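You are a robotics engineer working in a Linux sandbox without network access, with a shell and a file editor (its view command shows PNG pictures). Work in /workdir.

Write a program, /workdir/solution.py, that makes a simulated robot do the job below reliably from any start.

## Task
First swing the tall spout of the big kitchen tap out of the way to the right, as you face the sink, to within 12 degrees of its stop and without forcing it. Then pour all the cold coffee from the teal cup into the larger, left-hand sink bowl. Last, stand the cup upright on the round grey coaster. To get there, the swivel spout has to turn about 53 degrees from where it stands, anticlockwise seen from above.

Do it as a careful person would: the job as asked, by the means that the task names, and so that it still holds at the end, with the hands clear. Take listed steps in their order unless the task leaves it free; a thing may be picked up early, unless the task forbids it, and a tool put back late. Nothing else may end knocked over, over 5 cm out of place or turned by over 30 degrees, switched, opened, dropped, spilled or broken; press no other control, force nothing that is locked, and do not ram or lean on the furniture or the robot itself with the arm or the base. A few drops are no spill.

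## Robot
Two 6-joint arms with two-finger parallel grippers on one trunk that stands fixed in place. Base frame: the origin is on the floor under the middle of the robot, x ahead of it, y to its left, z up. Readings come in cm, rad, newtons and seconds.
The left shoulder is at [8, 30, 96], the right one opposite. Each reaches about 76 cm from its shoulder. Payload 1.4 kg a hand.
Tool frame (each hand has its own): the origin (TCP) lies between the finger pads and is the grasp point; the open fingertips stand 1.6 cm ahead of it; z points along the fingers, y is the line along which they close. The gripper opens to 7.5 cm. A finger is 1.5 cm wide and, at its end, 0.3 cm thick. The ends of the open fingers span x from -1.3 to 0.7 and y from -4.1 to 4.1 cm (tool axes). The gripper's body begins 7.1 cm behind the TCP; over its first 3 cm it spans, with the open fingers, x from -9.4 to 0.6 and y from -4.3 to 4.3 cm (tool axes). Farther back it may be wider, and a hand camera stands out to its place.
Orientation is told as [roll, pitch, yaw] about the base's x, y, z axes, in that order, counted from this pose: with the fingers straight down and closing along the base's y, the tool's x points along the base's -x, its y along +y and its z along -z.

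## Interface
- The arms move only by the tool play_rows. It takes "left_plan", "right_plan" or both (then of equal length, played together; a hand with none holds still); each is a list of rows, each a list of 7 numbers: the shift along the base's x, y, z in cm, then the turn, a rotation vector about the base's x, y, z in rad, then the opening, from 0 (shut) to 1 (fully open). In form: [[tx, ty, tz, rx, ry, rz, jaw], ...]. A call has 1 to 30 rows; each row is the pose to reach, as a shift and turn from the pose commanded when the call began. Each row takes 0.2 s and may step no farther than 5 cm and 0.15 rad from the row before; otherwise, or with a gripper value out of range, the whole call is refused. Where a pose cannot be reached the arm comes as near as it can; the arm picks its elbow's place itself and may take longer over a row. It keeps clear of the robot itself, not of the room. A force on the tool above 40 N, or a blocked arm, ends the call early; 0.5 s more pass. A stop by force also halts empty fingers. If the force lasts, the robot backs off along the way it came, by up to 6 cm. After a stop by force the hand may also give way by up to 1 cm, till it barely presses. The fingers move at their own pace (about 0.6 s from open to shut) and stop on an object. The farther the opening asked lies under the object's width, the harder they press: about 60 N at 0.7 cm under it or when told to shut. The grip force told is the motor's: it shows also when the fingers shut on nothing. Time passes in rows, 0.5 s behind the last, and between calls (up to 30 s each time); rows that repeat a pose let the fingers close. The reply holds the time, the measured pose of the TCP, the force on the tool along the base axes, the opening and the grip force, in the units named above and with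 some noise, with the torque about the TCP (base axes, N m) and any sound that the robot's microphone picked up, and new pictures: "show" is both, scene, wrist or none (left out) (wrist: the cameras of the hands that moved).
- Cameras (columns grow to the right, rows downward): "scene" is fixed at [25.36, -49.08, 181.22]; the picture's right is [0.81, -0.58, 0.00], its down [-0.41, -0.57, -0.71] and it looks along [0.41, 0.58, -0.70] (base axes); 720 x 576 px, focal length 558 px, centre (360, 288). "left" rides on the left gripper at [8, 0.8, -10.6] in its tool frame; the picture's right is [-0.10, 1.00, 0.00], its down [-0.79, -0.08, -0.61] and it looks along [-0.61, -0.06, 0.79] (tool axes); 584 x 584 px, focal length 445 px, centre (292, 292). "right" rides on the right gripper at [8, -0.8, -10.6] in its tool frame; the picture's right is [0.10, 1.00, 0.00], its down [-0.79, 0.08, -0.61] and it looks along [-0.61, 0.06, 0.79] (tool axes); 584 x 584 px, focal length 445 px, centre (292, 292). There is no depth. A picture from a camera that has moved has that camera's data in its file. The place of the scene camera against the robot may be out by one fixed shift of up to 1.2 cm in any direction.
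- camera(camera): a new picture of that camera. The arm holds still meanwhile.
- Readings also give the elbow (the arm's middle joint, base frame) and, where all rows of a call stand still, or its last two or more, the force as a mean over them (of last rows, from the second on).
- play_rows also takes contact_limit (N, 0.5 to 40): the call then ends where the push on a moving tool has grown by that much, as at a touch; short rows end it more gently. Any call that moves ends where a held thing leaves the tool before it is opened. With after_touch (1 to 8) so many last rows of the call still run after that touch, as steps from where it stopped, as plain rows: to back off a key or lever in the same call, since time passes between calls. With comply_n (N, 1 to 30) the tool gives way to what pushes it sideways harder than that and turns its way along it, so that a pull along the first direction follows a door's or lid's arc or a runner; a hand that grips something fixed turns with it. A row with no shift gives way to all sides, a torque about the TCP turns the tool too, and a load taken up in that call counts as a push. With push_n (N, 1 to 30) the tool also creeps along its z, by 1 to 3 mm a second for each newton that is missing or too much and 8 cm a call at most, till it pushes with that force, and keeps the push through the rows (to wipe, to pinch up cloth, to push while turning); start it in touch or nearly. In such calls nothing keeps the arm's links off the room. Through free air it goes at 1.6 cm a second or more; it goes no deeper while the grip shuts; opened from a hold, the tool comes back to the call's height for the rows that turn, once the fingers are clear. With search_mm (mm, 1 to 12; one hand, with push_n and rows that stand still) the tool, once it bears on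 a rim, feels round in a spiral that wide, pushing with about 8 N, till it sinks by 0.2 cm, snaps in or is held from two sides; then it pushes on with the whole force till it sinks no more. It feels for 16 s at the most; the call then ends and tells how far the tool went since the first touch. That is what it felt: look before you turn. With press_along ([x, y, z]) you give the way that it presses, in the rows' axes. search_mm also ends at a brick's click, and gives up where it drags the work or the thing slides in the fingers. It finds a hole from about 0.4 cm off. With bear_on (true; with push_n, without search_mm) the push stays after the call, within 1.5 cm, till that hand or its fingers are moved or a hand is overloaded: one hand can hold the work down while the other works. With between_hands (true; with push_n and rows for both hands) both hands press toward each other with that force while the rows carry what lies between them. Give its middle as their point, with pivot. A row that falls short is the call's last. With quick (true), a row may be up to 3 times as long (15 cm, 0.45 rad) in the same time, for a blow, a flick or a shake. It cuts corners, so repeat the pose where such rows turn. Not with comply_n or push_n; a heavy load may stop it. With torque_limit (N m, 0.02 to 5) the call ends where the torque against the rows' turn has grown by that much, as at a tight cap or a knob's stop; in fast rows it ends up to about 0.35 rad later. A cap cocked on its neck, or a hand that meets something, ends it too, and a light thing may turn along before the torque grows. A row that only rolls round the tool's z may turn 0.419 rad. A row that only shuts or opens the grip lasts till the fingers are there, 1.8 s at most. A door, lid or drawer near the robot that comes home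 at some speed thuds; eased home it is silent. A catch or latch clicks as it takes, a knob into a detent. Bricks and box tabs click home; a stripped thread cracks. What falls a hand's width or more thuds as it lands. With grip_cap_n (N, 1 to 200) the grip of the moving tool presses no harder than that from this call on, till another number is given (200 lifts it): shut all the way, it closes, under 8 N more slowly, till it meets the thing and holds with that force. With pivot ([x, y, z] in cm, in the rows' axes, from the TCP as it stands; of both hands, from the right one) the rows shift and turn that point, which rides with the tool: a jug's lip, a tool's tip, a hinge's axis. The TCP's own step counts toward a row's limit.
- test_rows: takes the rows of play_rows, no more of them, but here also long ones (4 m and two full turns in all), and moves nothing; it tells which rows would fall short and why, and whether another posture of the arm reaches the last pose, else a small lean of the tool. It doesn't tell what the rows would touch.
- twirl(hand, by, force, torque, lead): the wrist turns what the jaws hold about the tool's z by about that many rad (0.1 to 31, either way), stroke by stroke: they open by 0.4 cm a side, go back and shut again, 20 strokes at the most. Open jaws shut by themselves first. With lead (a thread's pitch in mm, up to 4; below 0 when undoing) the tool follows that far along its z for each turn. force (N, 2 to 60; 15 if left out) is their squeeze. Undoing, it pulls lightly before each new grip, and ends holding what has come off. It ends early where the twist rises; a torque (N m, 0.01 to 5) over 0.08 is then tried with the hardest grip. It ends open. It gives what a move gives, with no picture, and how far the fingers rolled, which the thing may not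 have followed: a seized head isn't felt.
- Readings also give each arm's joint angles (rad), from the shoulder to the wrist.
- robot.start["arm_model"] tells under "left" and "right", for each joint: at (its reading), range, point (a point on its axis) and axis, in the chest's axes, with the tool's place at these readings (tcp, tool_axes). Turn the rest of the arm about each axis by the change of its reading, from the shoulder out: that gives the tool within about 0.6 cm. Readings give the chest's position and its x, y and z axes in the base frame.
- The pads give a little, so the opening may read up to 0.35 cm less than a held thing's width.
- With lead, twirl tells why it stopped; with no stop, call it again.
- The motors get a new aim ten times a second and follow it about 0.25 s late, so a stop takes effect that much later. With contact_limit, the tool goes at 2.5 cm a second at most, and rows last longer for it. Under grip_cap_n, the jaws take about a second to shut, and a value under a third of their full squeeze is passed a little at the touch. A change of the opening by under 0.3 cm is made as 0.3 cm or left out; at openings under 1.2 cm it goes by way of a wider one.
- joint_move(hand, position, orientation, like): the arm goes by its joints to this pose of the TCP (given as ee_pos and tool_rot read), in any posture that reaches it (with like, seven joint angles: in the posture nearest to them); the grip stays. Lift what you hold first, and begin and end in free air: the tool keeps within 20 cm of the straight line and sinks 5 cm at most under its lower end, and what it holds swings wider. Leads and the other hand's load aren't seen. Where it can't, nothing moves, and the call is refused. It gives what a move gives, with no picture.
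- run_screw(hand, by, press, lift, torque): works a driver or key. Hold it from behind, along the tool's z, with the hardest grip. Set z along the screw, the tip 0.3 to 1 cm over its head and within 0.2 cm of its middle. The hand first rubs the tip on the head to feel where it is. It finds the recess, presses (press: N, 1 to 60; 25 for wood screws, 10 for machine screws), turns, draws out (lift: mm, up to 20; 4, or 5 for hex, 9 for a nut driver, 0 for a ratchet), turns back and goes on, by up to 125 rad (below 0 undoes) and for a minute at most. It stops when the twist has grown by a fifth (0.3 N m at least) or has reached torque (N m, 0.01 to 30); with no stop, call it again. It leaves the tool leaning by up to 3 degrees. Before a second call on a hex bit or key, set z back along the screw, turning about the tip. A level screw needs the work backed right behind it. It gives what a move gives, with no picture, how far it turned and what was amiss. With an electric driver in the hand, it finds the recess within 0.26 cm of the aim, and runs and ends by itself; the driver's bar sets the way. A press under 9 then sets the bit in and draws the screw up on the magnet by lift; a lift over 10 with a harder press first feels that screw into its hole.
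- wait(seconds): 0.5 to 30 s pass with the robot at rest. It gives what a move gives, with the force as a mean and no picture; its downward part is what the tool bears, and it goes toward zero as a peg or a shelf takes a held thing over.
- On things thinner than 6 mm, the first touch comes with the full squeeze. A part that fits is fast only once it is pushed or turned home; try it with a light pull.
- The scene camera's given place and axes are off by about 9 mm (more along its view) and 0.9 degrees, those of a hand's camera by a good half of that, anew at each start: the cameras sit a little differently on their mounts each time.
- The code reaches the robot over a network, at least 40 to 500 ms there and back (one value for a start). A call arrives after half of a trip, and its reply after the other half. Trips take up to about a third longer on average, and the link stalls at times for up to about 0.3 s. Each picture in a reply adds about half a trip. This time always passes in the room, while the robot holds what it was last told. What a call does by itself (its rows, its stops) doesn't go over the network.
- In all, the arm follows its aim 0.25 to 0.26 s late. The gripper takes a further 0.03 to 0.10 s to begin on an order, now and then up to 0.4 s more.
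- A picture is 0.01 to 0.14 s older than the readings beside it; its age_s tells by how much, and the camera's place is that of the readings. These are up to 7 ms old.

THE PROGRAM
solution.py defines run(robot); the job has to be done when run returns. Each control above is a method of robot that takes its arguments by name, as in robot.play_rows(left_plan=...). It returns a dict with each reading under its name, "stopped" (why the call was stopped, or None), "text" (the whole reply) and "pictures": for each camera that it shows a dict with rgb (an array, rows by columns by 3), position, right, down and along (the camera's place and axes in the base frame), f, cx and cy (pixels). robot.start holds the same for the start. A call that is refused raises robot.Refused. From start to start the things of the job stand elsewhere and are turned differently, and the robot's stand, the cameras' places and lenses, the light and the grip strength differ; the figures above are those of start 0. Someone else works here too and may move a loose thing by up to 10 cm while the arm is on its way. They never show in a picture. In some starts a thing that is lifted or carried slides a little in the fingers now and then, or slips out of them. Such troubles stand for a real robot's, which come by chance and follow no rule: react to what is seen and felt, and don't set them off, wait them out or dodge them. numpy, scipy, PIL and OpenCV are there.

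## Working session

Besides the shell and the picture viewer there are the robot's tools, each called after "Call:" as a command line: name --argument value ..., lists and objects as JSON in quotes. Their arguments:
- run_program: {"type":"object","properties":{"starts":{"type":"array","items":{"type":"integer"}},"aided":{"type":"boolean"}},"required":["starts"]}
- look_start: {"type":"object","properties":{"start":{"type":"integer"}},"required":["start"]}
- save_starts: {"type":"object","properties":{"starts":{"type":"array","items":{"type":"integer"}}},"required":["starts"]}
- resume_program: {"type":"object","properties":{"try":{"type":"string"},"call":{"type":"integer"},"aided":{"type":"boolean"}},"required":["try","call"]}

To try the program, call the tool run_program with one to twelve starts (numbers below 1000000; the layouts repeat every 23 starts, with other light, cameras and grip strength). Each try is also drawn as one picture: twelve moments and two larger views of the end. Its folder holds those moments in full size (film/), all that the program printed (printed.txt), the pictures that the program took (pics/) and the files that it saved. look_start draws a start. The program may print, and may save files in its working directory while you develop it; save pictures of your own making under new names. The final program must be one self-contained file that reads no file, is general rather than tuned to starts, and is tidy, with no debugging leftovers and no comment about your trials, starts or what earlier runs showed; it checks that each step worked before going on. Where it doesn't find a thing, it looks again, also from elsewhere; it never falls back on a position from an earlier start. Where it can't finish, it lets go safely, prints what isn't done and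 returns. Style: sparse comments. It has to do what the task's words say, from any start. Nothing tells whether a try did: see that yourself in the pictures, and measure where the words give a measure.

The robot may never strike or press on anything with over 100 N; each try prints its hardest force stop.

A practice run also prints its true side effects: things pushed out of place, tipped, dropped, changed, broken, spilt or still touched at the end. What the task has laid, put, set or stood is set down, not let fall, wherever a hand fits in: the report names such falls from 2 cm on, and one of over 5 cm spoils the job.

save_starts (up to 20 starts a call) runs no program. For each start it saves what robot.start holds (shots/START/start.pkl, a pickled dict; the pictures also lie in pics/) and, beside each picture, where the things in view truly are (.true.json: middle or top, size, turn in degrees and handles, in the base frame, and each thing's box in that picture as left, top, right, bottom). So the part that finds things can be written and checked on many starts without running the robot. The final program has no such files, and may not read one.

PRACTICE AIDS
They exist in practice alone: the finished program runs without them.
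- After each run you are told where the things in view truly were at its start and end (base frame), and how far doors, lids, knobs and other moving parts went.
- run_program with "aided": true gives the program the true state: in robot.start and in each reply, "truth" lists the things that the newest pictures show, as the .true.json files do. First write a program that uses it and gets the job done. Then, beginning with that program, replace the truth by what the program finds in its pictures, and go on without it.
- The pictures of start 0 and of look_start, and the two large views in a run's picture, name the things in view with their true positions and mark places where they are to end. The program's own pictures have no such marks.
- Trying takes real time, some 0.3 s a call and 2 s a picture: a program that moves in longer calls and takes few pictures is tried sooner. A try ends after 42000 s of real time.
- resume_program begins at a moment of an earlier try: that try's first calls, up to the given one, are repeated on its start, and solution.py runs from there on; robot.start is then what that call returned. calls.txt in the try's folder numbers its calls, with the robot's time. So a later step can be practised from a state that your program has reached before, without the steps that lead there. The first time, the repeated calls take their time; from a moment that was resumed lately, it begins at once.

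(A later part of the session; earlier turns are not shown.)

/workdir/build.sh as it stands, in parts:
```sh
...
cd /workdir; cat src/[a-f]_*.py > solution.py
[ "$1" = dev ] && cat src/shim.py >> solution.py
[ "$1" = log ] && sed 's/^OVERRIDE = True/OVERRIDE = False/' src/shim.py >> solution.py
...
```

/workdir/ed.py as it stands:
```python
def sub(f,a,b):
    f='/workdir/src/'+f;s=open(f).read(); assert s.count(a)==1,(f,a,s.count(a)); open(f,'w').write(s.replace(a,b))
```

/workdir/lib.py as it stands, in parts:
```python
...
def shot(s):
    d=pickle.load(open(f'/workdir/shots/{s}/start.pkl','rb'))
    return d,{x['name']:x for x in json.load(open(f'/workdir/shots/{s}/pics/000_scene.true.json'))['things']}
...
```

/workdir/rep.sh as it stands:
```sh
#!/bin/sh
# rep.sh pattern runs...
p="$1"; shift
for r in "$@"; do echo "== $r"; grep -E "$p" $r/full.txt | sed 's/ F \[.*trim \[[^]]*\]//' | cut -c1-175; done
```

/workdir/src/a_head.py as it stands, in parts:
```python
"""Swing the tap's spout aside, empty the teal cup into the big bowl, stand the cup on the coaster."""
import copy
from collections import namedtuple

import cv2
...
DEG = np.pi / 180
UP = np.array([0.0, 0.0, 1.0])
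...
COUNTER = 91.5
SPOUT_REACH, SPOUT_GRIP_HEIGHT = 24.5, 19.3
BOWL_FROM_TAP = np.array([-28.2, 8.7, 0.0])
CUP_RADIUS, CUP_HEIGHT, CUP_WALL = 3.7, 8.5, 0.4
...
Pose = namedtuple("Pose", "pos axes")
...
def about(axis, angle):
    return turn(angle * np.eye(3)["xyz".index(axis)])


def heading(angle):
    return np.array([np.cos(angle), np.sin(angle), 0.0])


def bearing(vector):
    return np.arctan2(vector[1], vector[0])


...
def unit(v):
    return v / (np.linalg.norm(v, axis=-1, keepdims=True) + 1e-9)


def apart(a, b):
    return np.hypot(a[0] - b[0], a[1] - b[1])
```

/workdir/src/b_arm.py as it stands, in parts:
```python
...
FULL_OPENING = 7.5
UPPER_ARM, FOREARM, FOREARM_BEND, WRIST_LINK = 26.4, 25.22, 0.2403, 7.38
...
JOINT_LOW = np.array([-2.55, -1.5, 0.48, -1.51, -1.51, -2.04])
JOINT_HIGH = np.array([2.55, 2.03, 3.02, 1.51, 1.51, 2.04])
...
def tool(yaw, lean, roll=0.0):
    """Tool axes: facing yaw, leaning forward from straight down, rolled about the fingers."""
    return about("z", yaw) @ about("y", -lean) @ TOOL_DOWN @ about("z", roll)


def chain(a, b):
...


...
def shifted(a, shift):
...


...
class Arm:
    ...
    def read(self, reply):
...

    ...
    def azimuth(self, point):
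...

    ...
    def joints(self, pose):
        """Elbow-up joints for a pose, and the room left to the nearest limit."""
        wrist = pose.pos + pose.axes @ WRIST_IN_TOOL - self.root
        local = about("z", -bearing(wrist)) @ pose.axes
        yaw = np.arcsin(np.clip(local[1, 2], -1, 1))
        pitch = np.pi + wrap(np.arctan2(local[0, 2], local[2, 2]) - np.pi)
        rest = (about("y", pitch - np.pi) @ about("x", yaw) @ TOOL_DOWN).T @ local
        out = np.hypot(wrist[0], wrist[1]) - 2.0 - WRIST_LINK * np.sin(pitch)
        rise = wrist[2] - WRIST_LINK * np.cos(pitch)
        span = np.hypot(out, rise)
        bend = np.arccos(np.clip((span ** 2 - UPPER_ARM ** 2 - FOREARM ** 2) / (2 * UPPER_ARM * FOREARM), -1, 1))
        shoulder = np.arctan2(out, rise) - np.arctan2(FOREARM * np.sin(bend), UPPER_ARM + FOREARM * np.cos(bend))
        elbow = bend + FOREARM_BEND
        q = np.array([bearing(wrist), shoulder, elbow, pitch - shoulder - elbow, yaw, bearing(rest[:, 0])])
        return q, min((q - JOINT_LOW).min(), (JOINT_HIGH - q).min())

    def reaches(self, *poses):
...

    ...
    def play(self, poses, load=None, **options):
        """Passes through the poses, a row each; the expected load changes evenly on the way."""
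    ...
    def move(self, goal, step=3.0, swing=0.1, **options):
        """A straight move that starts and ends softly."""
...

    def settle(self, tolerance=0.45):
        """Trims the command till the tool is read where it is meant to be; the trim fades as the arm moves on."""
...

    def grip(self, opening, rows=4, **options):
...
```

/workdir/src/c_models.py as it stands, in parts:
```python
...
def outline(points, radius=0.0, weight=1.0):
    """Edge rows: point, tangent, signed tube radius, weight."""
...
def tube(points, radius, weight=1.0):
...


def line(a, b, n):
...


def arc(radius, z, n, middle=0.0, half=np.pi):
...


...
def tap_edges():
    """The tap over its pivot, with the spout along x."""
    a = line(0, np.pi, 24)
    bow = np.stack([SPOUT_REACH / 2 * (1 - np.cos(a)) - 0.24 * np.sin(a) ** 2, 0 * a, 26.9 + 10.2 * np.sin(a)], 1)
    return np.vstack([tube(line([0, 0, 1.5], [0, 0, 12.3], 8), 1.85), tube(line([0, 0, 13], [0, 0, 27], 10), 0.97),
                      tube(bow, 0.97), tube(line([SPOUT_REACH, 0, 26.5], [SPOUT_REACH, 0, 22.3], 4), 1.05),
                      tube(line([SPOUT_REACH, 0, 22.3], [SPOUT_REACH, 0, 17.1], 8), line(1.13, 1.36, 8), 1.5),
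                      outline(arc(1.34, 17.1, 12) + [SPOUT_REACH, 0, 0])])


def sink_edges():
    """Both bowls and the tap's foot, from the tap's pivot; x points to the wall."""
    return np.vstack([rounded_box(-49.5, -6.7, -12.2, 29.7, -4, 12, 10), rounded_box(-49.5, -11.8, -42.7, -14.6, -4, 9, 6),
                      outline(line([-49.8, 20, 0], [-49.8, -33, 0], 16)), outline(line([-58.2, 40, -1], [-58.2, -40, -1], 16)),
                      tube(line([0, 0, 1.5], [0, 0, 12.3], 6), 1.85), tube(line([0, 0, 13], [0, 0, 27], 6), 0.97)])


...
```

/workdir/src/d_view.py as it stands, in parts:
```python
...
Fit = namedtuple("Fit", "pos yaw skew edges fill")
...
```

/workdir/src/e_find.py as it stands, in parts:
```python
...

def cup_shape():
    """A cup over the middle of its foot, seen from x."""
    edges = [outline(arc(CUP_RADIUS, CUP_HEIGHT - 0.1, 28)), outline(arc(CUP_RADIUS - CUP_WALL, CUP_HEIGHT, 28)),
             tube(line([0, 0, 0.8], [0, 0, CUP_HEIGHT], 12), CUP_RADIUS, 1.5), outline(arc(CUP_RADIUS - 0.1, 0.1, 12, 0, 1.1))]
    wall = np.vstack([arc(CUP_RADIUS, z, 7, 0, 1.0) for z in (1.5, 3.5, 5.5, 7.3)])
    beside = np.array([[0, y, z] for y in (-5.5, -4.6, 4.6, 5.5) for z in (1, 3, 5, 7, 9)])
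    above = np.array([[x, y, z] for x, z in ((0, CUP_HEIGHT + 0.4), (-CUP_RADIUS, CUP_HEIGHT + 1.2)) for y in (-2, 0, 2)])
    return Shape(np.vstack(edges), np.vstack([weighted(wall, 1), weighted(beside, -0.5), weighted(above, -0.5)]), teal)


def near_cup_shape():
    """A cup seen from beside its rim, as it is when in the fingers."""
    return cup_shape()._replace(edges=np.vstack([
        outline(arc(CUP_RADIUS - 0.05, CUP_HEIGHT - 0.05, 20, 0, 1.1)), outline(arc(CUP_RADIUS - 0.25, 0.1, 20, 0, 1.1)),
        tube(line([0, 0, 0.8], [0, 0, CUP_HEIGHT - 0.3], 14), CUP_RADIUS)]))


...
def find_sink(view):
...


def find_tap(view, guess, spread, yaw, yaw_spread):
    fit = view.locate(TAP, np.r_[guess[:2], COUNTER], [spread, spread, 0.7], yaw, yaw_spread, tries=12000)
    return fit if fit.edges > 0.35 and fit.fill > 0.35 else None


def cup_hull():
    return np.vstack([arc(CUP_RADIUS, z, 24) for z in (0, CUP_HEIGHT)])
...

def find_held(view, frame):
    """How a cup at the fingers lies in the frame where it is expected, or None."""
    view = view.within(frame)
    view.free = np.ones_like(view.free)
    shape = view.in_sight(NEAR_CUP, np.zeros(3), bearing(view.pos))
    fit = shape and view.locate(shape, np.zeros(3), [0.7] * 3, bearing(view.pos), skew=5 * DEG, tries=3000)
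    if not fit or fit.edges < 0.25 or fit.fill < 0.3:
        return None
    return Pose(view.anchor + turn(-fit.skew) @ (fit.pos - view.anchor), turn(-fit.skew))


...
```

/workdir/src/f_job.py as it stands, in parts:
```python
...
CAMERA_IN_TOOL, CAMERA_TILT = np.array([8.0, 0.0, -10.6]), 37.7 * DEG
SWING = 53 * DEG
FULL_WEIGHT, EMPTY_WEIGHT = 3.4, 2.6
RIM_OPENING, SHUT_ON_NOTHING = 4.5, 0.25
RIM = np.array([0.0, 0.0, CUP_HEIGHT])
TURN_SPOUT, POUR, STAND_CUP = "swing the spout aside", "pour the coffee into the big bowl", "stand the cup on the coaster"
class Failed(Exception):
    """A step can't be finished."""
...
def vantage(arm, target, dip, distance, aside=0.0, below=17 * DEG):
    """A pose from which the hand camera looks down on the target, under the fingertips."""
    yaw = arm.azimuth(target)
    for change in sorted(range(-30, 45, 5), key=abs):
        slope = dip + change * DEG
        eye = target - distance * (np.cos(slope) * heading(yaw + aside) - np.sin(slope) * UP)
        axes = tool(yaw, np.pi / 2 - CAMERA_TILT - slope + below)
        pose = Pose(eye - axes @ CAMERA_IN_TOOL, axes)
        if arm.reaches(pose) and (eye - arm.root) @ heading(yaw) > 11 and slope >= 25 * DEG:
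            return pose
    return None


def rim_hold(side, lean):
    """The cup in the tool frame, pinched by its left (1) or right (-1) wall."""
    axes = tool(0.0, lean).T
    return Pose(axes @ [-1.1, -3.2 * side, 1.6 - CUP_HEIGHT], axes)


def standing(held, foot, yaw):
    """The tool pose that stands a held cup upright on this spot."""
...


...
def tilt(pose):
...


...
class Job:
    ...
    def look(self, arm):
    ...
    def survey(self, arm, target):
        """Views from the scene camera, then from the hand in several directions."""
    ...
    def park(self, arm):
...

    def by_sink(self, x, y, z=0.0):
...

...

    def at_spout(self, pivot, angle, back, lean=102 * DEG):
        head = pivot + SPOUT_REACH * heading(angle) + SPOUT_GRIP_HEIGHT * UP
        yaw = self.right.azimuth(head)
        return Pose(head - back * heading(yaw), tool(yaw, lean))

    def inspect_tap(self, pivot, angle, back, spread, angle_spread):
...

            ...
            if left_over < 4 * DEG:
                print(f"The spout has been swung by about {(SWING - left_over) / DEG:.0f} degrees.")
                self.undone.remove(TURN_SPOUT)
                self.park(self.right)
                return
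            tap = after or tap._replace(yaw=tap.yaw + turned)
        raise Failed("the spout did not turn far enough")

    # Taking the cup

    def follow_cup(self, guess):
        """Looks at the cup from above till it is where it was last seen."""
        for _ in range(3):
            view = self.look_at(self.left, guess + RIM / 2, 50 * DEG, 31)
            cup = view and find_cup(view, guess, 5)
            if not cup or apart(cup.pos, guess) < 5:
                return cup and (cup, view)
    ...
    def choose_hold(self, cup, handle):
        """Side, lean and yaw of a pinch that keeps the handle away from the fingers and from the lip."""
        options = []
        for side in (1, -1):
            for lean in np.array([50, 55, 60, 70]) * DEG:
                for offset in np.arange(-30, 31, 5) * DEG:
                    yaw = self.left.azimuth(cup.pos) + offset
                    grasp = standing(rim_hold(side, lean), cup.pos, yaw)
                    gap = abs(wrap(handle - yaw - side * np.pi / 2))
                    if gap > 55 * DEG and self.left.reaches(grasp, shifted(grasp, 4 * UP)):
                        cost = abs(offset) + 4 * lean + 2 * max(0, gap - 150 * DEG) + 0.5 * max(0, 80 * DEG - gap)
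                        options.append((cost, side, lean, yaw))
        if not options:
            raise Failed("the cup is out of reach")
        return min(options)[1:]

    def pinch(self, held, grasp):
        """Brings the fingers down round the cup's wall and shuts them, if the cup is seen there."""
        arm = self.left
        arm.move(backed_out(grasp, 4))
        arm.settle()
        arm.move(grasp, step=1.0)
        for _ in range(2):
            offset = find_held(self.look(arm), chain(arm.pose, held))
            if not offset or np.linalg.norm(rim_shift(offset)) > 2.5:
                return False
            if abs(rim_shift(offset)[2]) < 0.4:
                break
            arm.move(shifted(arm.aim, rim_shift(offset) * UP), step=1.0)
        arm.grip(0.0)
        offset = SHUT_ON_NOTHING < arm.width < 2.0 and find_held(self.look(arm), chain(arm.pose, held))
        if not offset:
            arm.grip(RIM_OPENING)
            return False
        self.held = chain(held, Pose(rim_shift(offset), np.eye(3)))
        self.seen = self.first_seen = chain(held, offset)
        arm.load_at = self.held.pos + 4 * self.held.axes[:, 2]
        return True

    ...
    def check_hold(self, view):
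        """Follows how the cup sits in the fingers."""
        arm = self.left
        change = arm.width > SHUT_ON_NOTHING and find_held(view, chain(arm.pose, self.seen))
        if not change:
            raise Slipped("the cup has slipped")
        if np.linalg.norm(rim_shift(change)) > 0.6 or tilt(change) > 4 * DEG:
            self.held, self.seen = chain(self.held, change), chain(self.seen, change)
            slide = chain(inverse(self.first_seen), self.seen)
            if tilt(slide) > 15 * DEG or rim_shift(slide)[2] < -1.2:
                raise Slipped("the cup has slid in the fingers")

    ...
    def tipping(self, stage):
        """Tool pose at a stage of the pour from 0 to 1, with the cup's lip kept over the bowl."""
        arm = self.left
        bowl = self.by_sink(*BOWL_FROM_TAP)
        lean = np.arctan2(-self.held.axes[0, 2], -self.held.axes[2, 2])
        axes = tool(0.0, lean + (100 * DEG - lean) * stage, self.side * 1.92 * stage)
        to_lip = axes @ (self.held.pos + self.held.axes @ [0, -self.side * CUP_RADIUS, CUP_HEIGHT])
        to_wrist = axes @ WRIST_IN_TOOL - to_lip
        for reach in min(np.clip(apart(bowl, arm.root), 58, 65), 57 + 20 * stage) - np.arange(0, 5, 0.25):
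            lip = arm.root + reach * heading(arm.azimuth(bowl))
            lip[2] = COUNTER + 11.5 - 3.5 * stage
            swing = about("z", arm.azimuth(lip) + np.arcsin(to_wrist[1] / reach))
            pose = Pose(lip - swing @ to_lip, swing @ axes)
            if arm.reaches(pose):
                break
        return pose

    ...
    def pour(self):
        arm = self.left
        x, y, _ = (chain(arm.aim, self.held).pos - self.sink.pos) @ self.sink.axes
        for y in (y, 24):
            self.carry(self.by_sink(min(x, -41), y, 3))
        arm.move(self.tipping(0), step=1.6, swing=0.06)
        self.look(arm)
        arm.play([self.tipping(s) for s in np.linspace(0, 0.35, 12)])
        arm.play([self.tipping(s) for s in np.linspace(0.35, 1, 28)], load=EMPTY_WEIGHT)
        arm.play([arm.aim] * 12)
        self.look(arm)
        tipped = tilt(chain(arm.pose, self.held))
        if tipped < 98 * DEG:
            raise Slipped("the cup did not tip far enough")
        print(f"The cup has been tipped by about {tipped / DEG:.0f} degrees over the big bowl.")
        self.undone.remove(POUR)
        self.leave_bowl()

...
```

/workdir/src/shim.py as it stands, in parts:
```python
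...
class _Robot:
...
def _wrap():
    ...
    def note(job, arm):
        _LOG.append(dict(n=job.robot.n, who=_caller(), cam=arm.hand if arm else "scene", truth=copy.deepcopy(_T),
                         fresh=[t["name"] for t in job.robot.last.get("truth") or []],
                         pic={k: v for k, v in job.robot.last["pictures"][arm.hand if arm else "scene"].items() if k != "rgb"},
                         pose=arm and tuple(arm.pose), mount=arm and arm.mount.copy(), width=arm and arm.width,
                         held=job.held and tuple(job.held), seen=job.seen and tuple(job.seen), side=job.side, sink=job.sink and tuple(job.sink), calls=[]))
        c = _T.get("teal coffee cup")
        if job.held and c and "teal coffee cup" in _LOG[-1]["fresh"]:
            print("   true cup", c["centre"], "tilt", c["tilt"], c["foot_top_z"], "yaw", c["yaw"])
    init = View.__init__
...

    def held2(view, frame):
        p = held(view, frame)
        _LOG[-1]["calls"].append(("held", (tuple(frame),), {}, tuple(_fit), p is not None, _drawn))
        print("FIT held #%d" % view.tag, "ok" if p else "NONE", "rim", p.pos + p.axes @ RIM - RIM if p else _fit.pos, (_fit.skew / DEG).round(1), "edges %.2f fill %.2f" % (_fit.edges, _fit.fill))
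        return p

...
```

View /workdir/v/a.png

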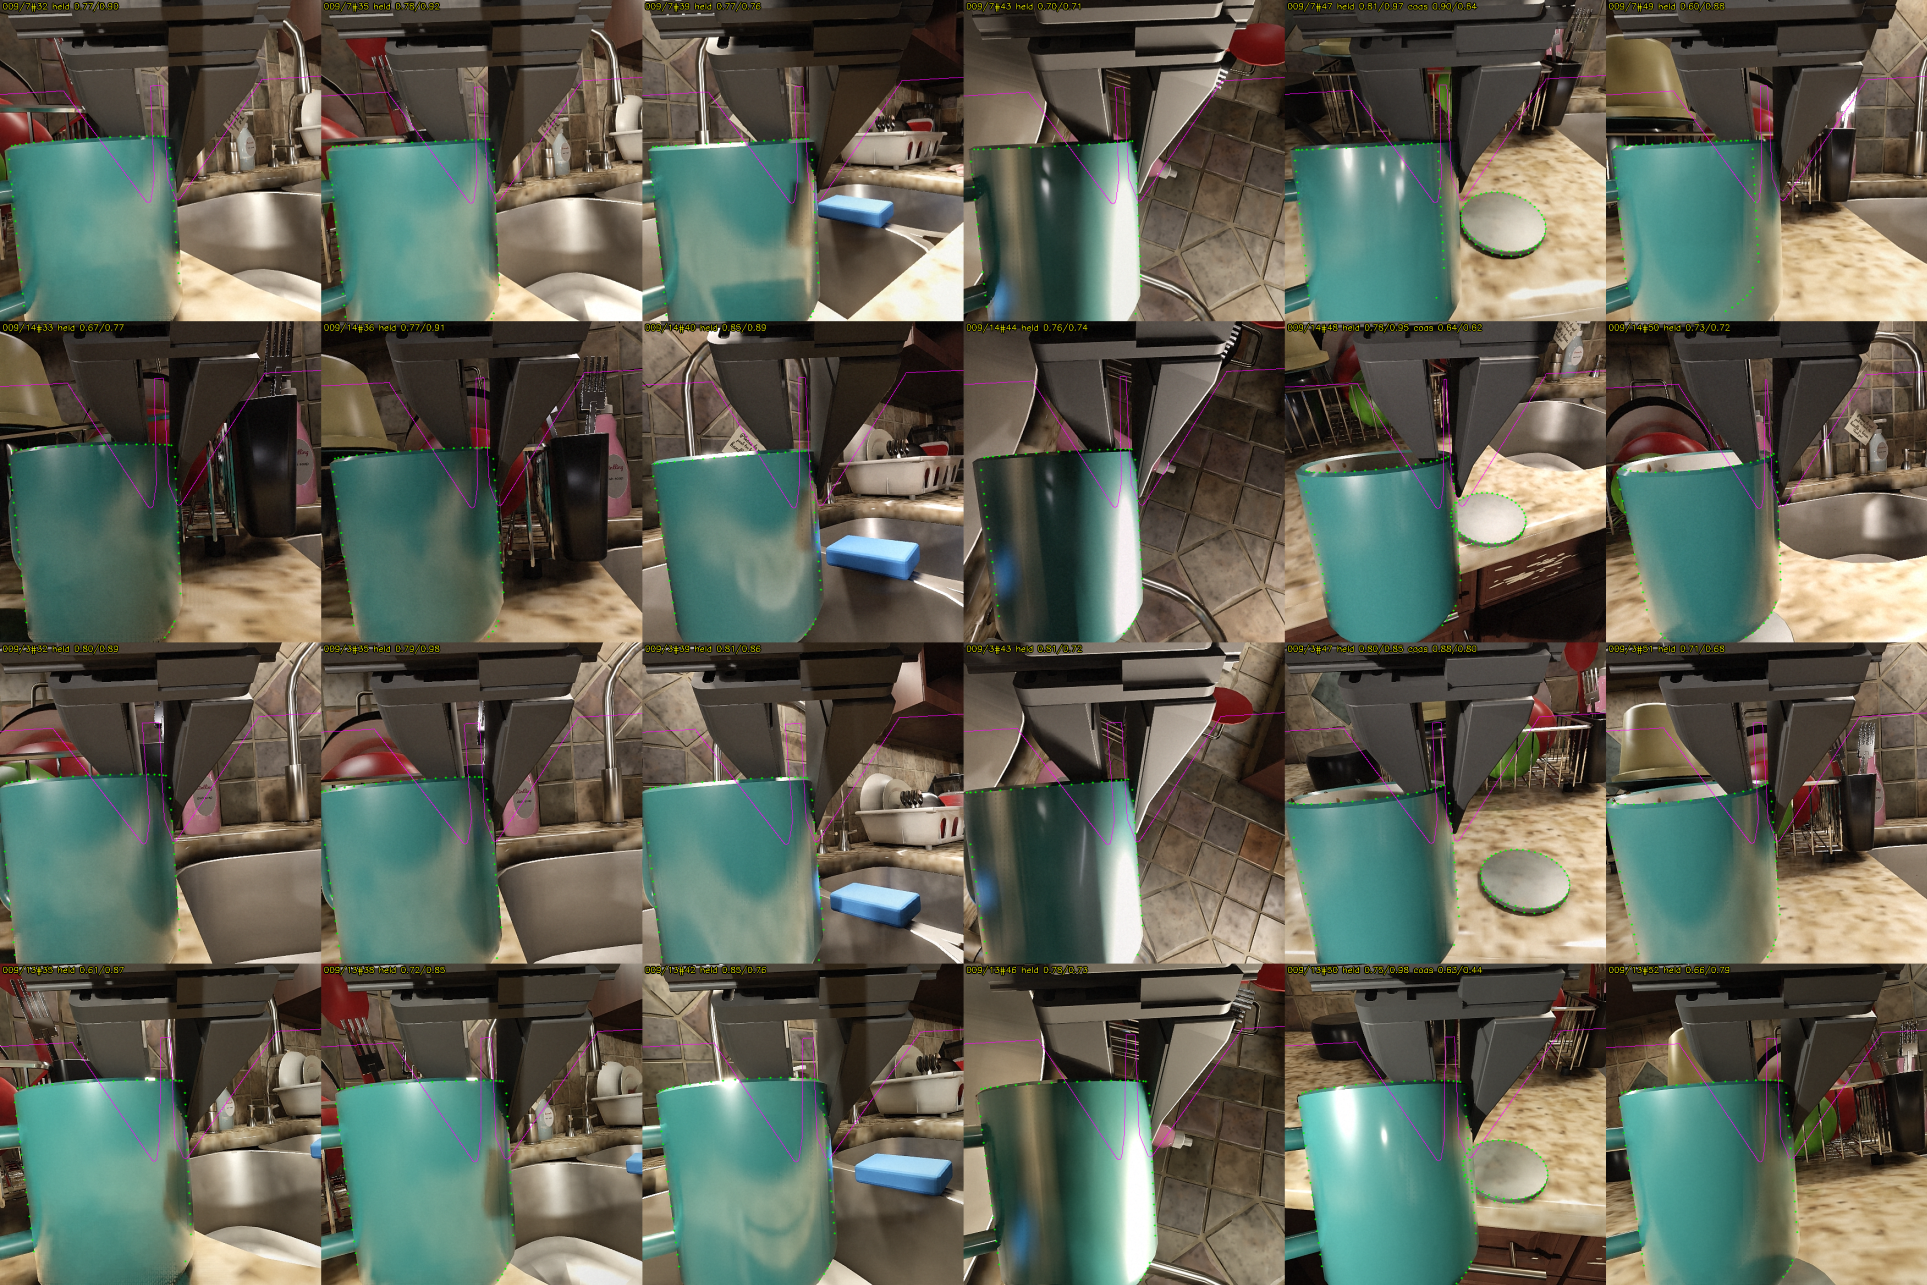

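```bash
cd /workdir && python - <<'E'
from ed import sub
sub('b_arm.py','''        span = np.hypot(out, rise)
        bend = np.arccos(np.clip((span ** 2 - UPPER_ARM ** 2 - FOREARM ** 2) / (2 * UPPER_ARM * FOREARM), -1, 1))
        shoulder = np.arctan2(out, rise) - np.arctan2(FOREARM * np.sin(bend), UPPER_ARM + FOREARM * np.cos(bend))
        elbow = bend + FOREARM_BEND
''','''        cosine = (out ** 2 + rise ** 2 - UPPER_ARM ** 2 - FOREARM ** 2) / (2 * UPPER_ARM * FOREARM)
        elbow = np.clip(np.arccos(np.clip(cosine, -1, 1)) + FOREARM_BEND, JOINT_LOW[2], JOINT_HIGH[2])
        bend = elbow - FOREARM_BEND
        shoulder = np.arctan2(out, rise) - np.arctan2(FOREARM * np.sin(bend), UPPER_ARM + FOREARM * np.cos(bend))
''')
sub('b_arm.py','''"""Elbow-up joints for a pose, and the room left to the nearest limit."""''','''"""Elbow-up joints for a pose or the nearest one in reach, and the room left to the nearest limit."""''')
s=open('src/c_models.py').read()
a=s.index('    a = line(0, np.pi, 24)');b=s.index('\n\ndef sink_edges')
s=s[:a]+'''    a = line(0, np.pi, 24)
    bow = np.stack([SPOUT_REACH / 2 * (1 - np.cos(a)), 0 * a, 26.9 + 10.25 * np.sin(a)], 1)
    return np.vstack([tube(line([0, 0, 1.5], [0, 0, 12.3], 8), 1.95), tube(line([0, 0, 13], [0, 0, 27], 10), 1.04),
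                      tube(bow, 1.04), outline(arc(1.6, 17.45, 12) + [SPOUT_REACH, 0, 0]),
                      tube(line([SPOUT_REACH, 0, 25.8], [SPOUT_REACH, 0, 17.45], 12), line(1.12, 1.63, 12), 1.5)])
'''+s[b:]
s=s.replace("6), 1.85), tube(line([0, 0, 13], [0, 0, 27], 6), 0.97)","6), 1.95), tube(line([0, 0, 13], [0, 0, 27], 6), 1.04)")
open('src/c_models.py','w').write(s)
sub('a_head.py','24.5, 19.3','24.5, 19.6')
sub('e_find.py','''    return fit if fit.edges > 0.35 and fit.fill > 0.35 else None


def cup_hull''','''    return fit if fit.edges > 0.35 and fit.fill > 0.35 and abs(fit.yaw - yaw) < 3 * yaw_spread else None


def cup_hull''')
sub('e_find.py','''def find_held(view, frame):''','''def find_held(view, frame, spread):''')
sub('e_find.py','''[0.7] * 3, bearing(view.pos), skew=5 * DEG, tries=3000)''','''spread, bearing(view.pos), skew=np.array([4, 4, 0.5]) * DEG)''')
sub('e_find.py','''def cup_shape():
    """A cup over the middle of its foot, seen from x."""''','''def cup_shape(front=1.0):
    """A cup over the middle of its foot, seen from x."""''')
sub('e_find.py','z, 7, 0, 1.0) for','z, 7, 0, front) for')
sub('e_find.py','return cup_shape()._replace','return cup_shape(0.6)._replace')

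sub('f_job.py','''    yaw = arm.azimuth(target)
    for change in sorted(range(-30, 45, 5), key=abs):
        slope = dip + change * DEG
        eye = target - distance * (np.cos(slope) * heading(yaw + aside) - np.sin(slope) * UP)
        axes = tool(yaw, np.pi / 2 - CAMERA_TILT - slope + below)
        pose = Pose(eye - axes @ CAMERA_IN_TOOL, axes)
        if arm.reaches(pose) and (eye - arm.root) @ heading(yaw) > 11 and slope >= 25 * DEG:
            return pose
''','''    yaw = arm.azimuth(target)
    changes = itertools.product(range(-20, 45, 5), (0, -3, -6, -9), (0, 5, 10))
    for steeper, farther, lower in sorted(changes, key=lambda c: abs(c[0]) - 3 * c[1] + 3 * c[2]):
        slope = dip + steeper * DEG
        eye = target - (distance + farther) * (np.cos(slope) * heading(yaw + aside) - np.sin(slope) * UP)
        axes = tool(yaw, np.pi / 2 - CAMERA_TILT - slope + below + lower * DEG)
        pose = Pose(eye - axes @ CAMERA_IN_TOOL, axes)
        if (eye - arm.root) @ heading(yaw) > 11 and pose.pos[2] > COUNTER + 12 and arm.reaches(pose):
            return pose
''')
sub('a_head.py','import copy\n','import copy\nimport itertools\n')
sub('f_job.py','''    """The cup in the tool frame, pinched by its left (1) or right (-1) wall."""
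    axes = tool(0.0, lean).T
    return Pose(axes @ [-1.1, -3.2 * side, 1.6 - CUP_HEIGHT], axes)
''','''    """The cup in the tool frame, pinched by its left (1) or right (-1) wall as deep as the inner finger fits."""
    axes = tool(0.0, lean).T
    depth = np.interp(lean / DEG, [45, 50, 55, 60], [2.3, 1.85, 1.5, 1.2])
    return Pose(axes @ [-1.05, -3.05 * side, depth - CUP_HEIGHT], axes)


def at_spout(arm, pivot, angle, back, lean=102 * DEG):
    head = pivot + SPOUT_REACH * heading(angle) + SPOUT_GRIP_HEIGHT * UP
    yaw = arm.azimuth(head)
    return Pose(head - back * heading(yaw), tool(yaw, lean))
''')
s=open('src/f_job.py').read()
a=s.index('    def at_spout(self');b=s.index('    # Taking the cup')
s=s[:a]+'''    def inspect_tap(self, arm, pivot, angle, back, spread, angle_spread):
        for farther, lean in ((0, 0), (5, 6), (2, -6)):
            arm.move(at_spout(arm, pivot, angle, back + farther, (83 - 0.8 * back + lean) * DEG))
            tap = find_tap(self.look(arm), pivot, spread, angle, angle_spread)
            if tap:
                return tap
        return None

    def seek_tap(self):
        for view in self.survey(self.right, np.array([65.0, -10.0, COUNTER])):
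            sink = find_sink(view)
            tap = sink and find_tap(view, sink.pos, 1.5, sink.yaw + np.pi, 18 * DEG)
            tap = tap and self.inspect_tap(self.right, tap.pos, tap.yaw, 22, 2.5, 6 * DEG)
            if tap:
                self.sink = Pose(np.r_[(sink.pos[:2] + 2 * tap.pos[:2]) / 3, COUNTER], about("z", sink.yaw / 2))
                return tap
        raise Failed("the tap was not found")

    def plan_swing(self, arm, tap, angle):
        """The largest part of a swing that an arm can reach, and how deep it can grip the head for that."""
        plans = [(0.0, 0.0)]
        for depth in (1.5, 1.0, 0.5, 0.0):
            plans += [(a, depth) for a in itertools.takewhile(
                lambda a: arm.reaches(at_spout(arm, tap.pos, tap.yaw + a, -depth)), np.linspace(0, angle, 25))]
        return max(plans)

    def lead_spout(self, arm, tap, angle, depth):
        """Leads the spout round by its head in a light grip; gives the angle that the hand went, and if it held."""
        asked = turned = 0.0
        try:
            arm.move(at_spout(arm, tap.pos, tap.yaw, 7))
            arm.move(at_spout(arm, tap.pos, tap.yaw, -depth), step=1.5)
            arm.settle()
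            origin = arm.pose.pos - depth * arm.pose.axes[:, 2]
            arm.grip(0.0, 8, grip_cap_n=10)
            for _ in range(4):
                if arm.width < 1.5 or turned > angle - DEG or asked > angle + 5 * DEG:
                    break
                more = min(angle - turned, 9 * DEG) if asked else 0.9 * angle
                steps = np.linspace(asked, asked + more, int(more / (2 * DEG)) + 3)[1:]
                arm.play([at_spout(arm, tap.pos, tap.yaw + a, -depth) for a in steps])
                asked += more
                chord = apart(arm.pose.pos - depth * arm.pose.axes[:, 2], origin)
                turned = 2 * np.arcsin(chord / (2 * SPOUT_REACH))
            held = arm.width > 1.5
            release = at_spout(arm, tap.pos, tap.yaw + turned, -depth)
        except Stopped:
            held, release = False, arm.aim
        arm.jaw = FULL_OPENING
        arm.play([release] * 5, grip_cap_n=200)
        arm.move(shifted(release, -8.5 * heading(bearing(release.axes[:, 2]))), step=1.5)
        return turned, held

    def swing_spout(self):
        tap, arm, left_over = self.seek_tap(), self.right, SWING
        for _ in range(5):
            if not self.plan_swing(arm, tap, left_over)[0]:
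                self.park(arm)
                arm = self.left if arm is self.right else self.right
                tap = self.inspect_tap(arm, tap.pos, tap.yaw, 22, 2.5, 4 * DEG) or tap
            tap = self.inspect_tap(arm, tap.pos, tap.yaw, 11, 1.2, 3 * DEG) or tap
            angle, depth = self.plan_swing(arm, tap, left_over)
            if not angle:
                continue
            turned, held = self.lead_spout(arm, tap, angle, depth)
            after = self.inspect_tap(arm, tap.pos, tap.yaw + turned, 22, 1.5, (6 if held else 15) * DEG)
            if after and not (held and abs(after.yaw - tap.yaw - turned) < 7 * DEG):
                turned = after.yaw - tap.yaw
            elif not held:
                break
            left_over -= turned
            if left_over < 3.5 * DEG:
                print(f"The spout has been swung by about {(SWING - left_over) / DEG:.0f} degrees.")
                self.undone.remove(TURN_SPOUT)
                self.park(arm)
                return
            tap = after or tap._replace(yaw=tap.yaw + turned)
        raise Failed("the spout did not turn far enough")

'''+s[b:]
open('src/f_job.py','w').write(s)
sub('f_job.py','SWING = 53 * DEG','SWING = 52 * DEG')
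sub('f_job.py','np.array([50, 55, 60, 70])','np.array([45, 50, 55, 60])')
sub('f_job.py','''            offset = find_held(self.look(arm), chain(arm.pose, held))
            if not offset or''','''            offset = find_held(self.look(arm), chain(arm.pose, held), [0.5, 0.5, 0.7])
            if not offset or''')
sub('f_job.py','''        offset = SHUT_ON_NOTHING < arm.width < 2.0 and find_held(self.look(arm), chain(arm.pose, held))
''','''        gripped = SHUT_ON_NOTHING < arm.width < 2.4
        offset = gripped and find_held(self.look(arm), chain(arm.pose, held), [0.25, 0.15, 0.5])
''')
sub('f_job.py','find_held(view, chain(arm.pose, self.seen))','find_held(view, chain(arm.pose, self.seen), [0.2, 0.1, 0.4])')
sub('f_job.py','> 0.6 or tilt(change) > 4 * DEG','> 0.35 or tilt(change) > 3.5 * DEG')
sub('f_job.py','self.by_sink(min(x, -41), y, 3)','self.by_sink(min(x, -41), y, 3.5)')
sub('f_job.py','COUNTER + 11.5 - 3.5 * stage','COUNTER + 12.5 - 4.5 * stage')
s=open('src/shim.py').read()
s=s.replace("def held2(view, frame):\n        p = held(view, frame)","def held2(view, frame, spread):\n        p = held(view, frame, spread)")
s=s.replace('''            print("   true cup", c["centre"], "tilt", c["tilt"], c["foot_top_z"], "yaw", c["yaw"])''','''            h = chain(arm.pose if arm else job.left.pose, job.held)
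            print("   true cup", c["centre"], "tilt", c["tilt"], c["foot_top_z"], "yaw", c["yaw"], "w", job.left.width, "thought", "%.0f" % (tilt(h) / DEG),
                  "off", h.pos + h.axes @ RIM / 2 - (np.array(c["centre"]) - 1.8 * heading(c["yaw"] * DEG)))''')
open('src/shim.py','w').write(s)
E
./build.sh log; cat > t8.py <<'E'
from lib import *
class R: start=shot(0)[0]
j=Job(R);arm=j.left
for name,z,m in (('cup',4.25,(50*DEG,31)),('coaster',0,(42*DEG,29,22*DEG,12*DEG)),('after',2.6,(50*DEG,32,0))):
    out=[]
    for r in range(24,68,4):
        t=np.array([6+r,30,COUNTER+z]);p=vantage(arm,t,*m)
        if p:
            eye=p.pos+p.axes@CAMERA_IN_TOOL;d=t-eye
            out.append('%d:d%.0f s%.0f l%.0f h%.0f'%(r,np.linalg.norm(d),-np.arcsin(unit(d)[2])/DEG,np.arccos(-p.axes[2,2])/DEG,p.pos[2]-COUNTER))
        else: out.append('%d:None'%r)
    print(name,' | '.join(out))
for lean in (35,40,45,50,55,60):
    h=rim_hold(1,lean*DEG)
    ok=[r for r in range(18,75) if all(arm.reaches(standing(h,np.array([6+r,30,COUNTER+z]),3.2/r)) for z in (0,4))]
    print(lean,ok[0],ok[-1])
for p in ([87.5,9.7],[87.5,-20.3],[97.5,-20.3],[99,-20.3],[92.5,9.7],[87.5,14.7]):
    tap=Fit(np.r_[p,COUNTER],169*DEG,0,0,0)
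    print(p,[np.array(j.plan_swing(a,tap,SWING))/[DEG,1] for a in (j.right,j.left)])
j.sink=Pose(np.array([97.5,-20.3,COUNTER]),np.eye(3));j.side=1
for lean in (35,45):
    j.held=rim_hold(1,lean*DEG)
    print([('%.0f/%.1f'%(apart(chain(j.tipping(t),j.held).pos+chain(j.tipping(t),j.held).axes@[0,-3.7,8.5],arm.root),tilt(chain(j.tipping(t),j.held))/DEG),arm.reaches(j.tipping(t))) for t in np.linspace(0,1,9)])
E
python t8.py; ./rep.sh 'pour' runs/009_start7 | head -7
```

```text
1158 solution.py
cup 24:d22 s55 l14 h14 | 28:d25 s50 l19 h16 | 32:d28 s45 l24 h18 | 36:d31 s40 l29 h19 | 40:d31 s45 l24 h20 | 44:d31 s40 l29 h19 | 48:d31 s40 l29 h19 | 52:d31 s40 l29 h19 | 56:d31 s35 l34 h18 | 60:d31 s35 l34 h18 | 64:d31 s30 l39 h17
coaster 24:None | 28:d29 s52 l17 h15 | 32:d29 s42 l22 h13 | 36:d29 s42 l22 h13 | 40:d29 s42 l22 h13 | 44:d29 s42 l22 h13 | 48:d29 s42 l22 h13 | 52:d29 s42 l22 h13 | 56:d29 s37 l32 h13 | 60:d29 s37 l37 h14 | 64:d29 s32 l42 h13
after 24:d23 s60 l14 h14 | 28:d26 s50 l19 h15 | 32:d29 s45 l24 h17 | 36:d32 s45 l24 h19 | 40:d32 s45 l24 h19 | 44:d32 s45 l24 h19 | 48:d32 s40 l29 h18 | 52:d32 s40 l29 h18 | 56:d32 s40 l29 h18 | 60:d32 s35 l34 h17 | 64:d32 s30 l39 h15
35 18 53
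40 18 56
45 18 58
50 18 61
55 18 63
60 18 65
[87.5, 9.7] [array([52. ,  1.5]), array([52. ,  1.5])]
[87.5, -20.3] [array([52. ,  1.5]), array([6.5, 0. ])]
[97.5, -20.3] [array([52. ,  1.5]), array([0., 0.])]
[99, -20.3] [array([52. ,  0.5]), array([0., 0.])]
[92.5, 9.7] [array([0., 0.]), array([45.5,  0.5])]
[87.5, 14.7] [array([0., 0.]), array([52. ,  1.5])]
[('54/0.0', True), ('56/11.8', True), ('59/24.6', True), ('62/38.0', True), ('65/51.9', True), ('65/66.1', True), ('65/80.6', True), ('65/95.1', True), ('65/109.6', True)]
[('57/0.0', True), ('60/12.3', True), ('62/25.4', True), ('64/39.1', True), ('65/53.2', True), ('65/67.5', True), ('65/82.1', True), ('65/96.6', True), ('65/111.2', True)]
== runs/009_start7
   36 t68 pour/carry left [ 56.3  14.1 101.3] err [ 0.03 -0.05 -0.51] [ 0.4  0.5 -0.4] w 0.95 
   37 t72 pour/carry left [ 55.5  -0.5 101.3] err [0.06 0.09 0.1 ] [-0.2 -0.   0.3] w 0.95 
   38 t75 pour left [ 49.3  -7.5 101.3] err [ 0.02  0.13 -0.77] [0.2 0.6 0.3] w 0.95 
   40 t79 pour left [ 57.9 -12.2 104.5] err [-0.12 -0.24  0.42] [-0.2 -0.2 -0.2] w 0.95 
   41 t85 pour left [ 61.1  -5.  106.5] err [-0.1   0.13 -0.16] [0.2 0.1 0.1] w 0.92 
   42 t88 pour left [ 61.1  -5.  106.5] err [-0.09  0.14 -0.2 ] [0.2 0.1 0.1] w 0.92 
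```

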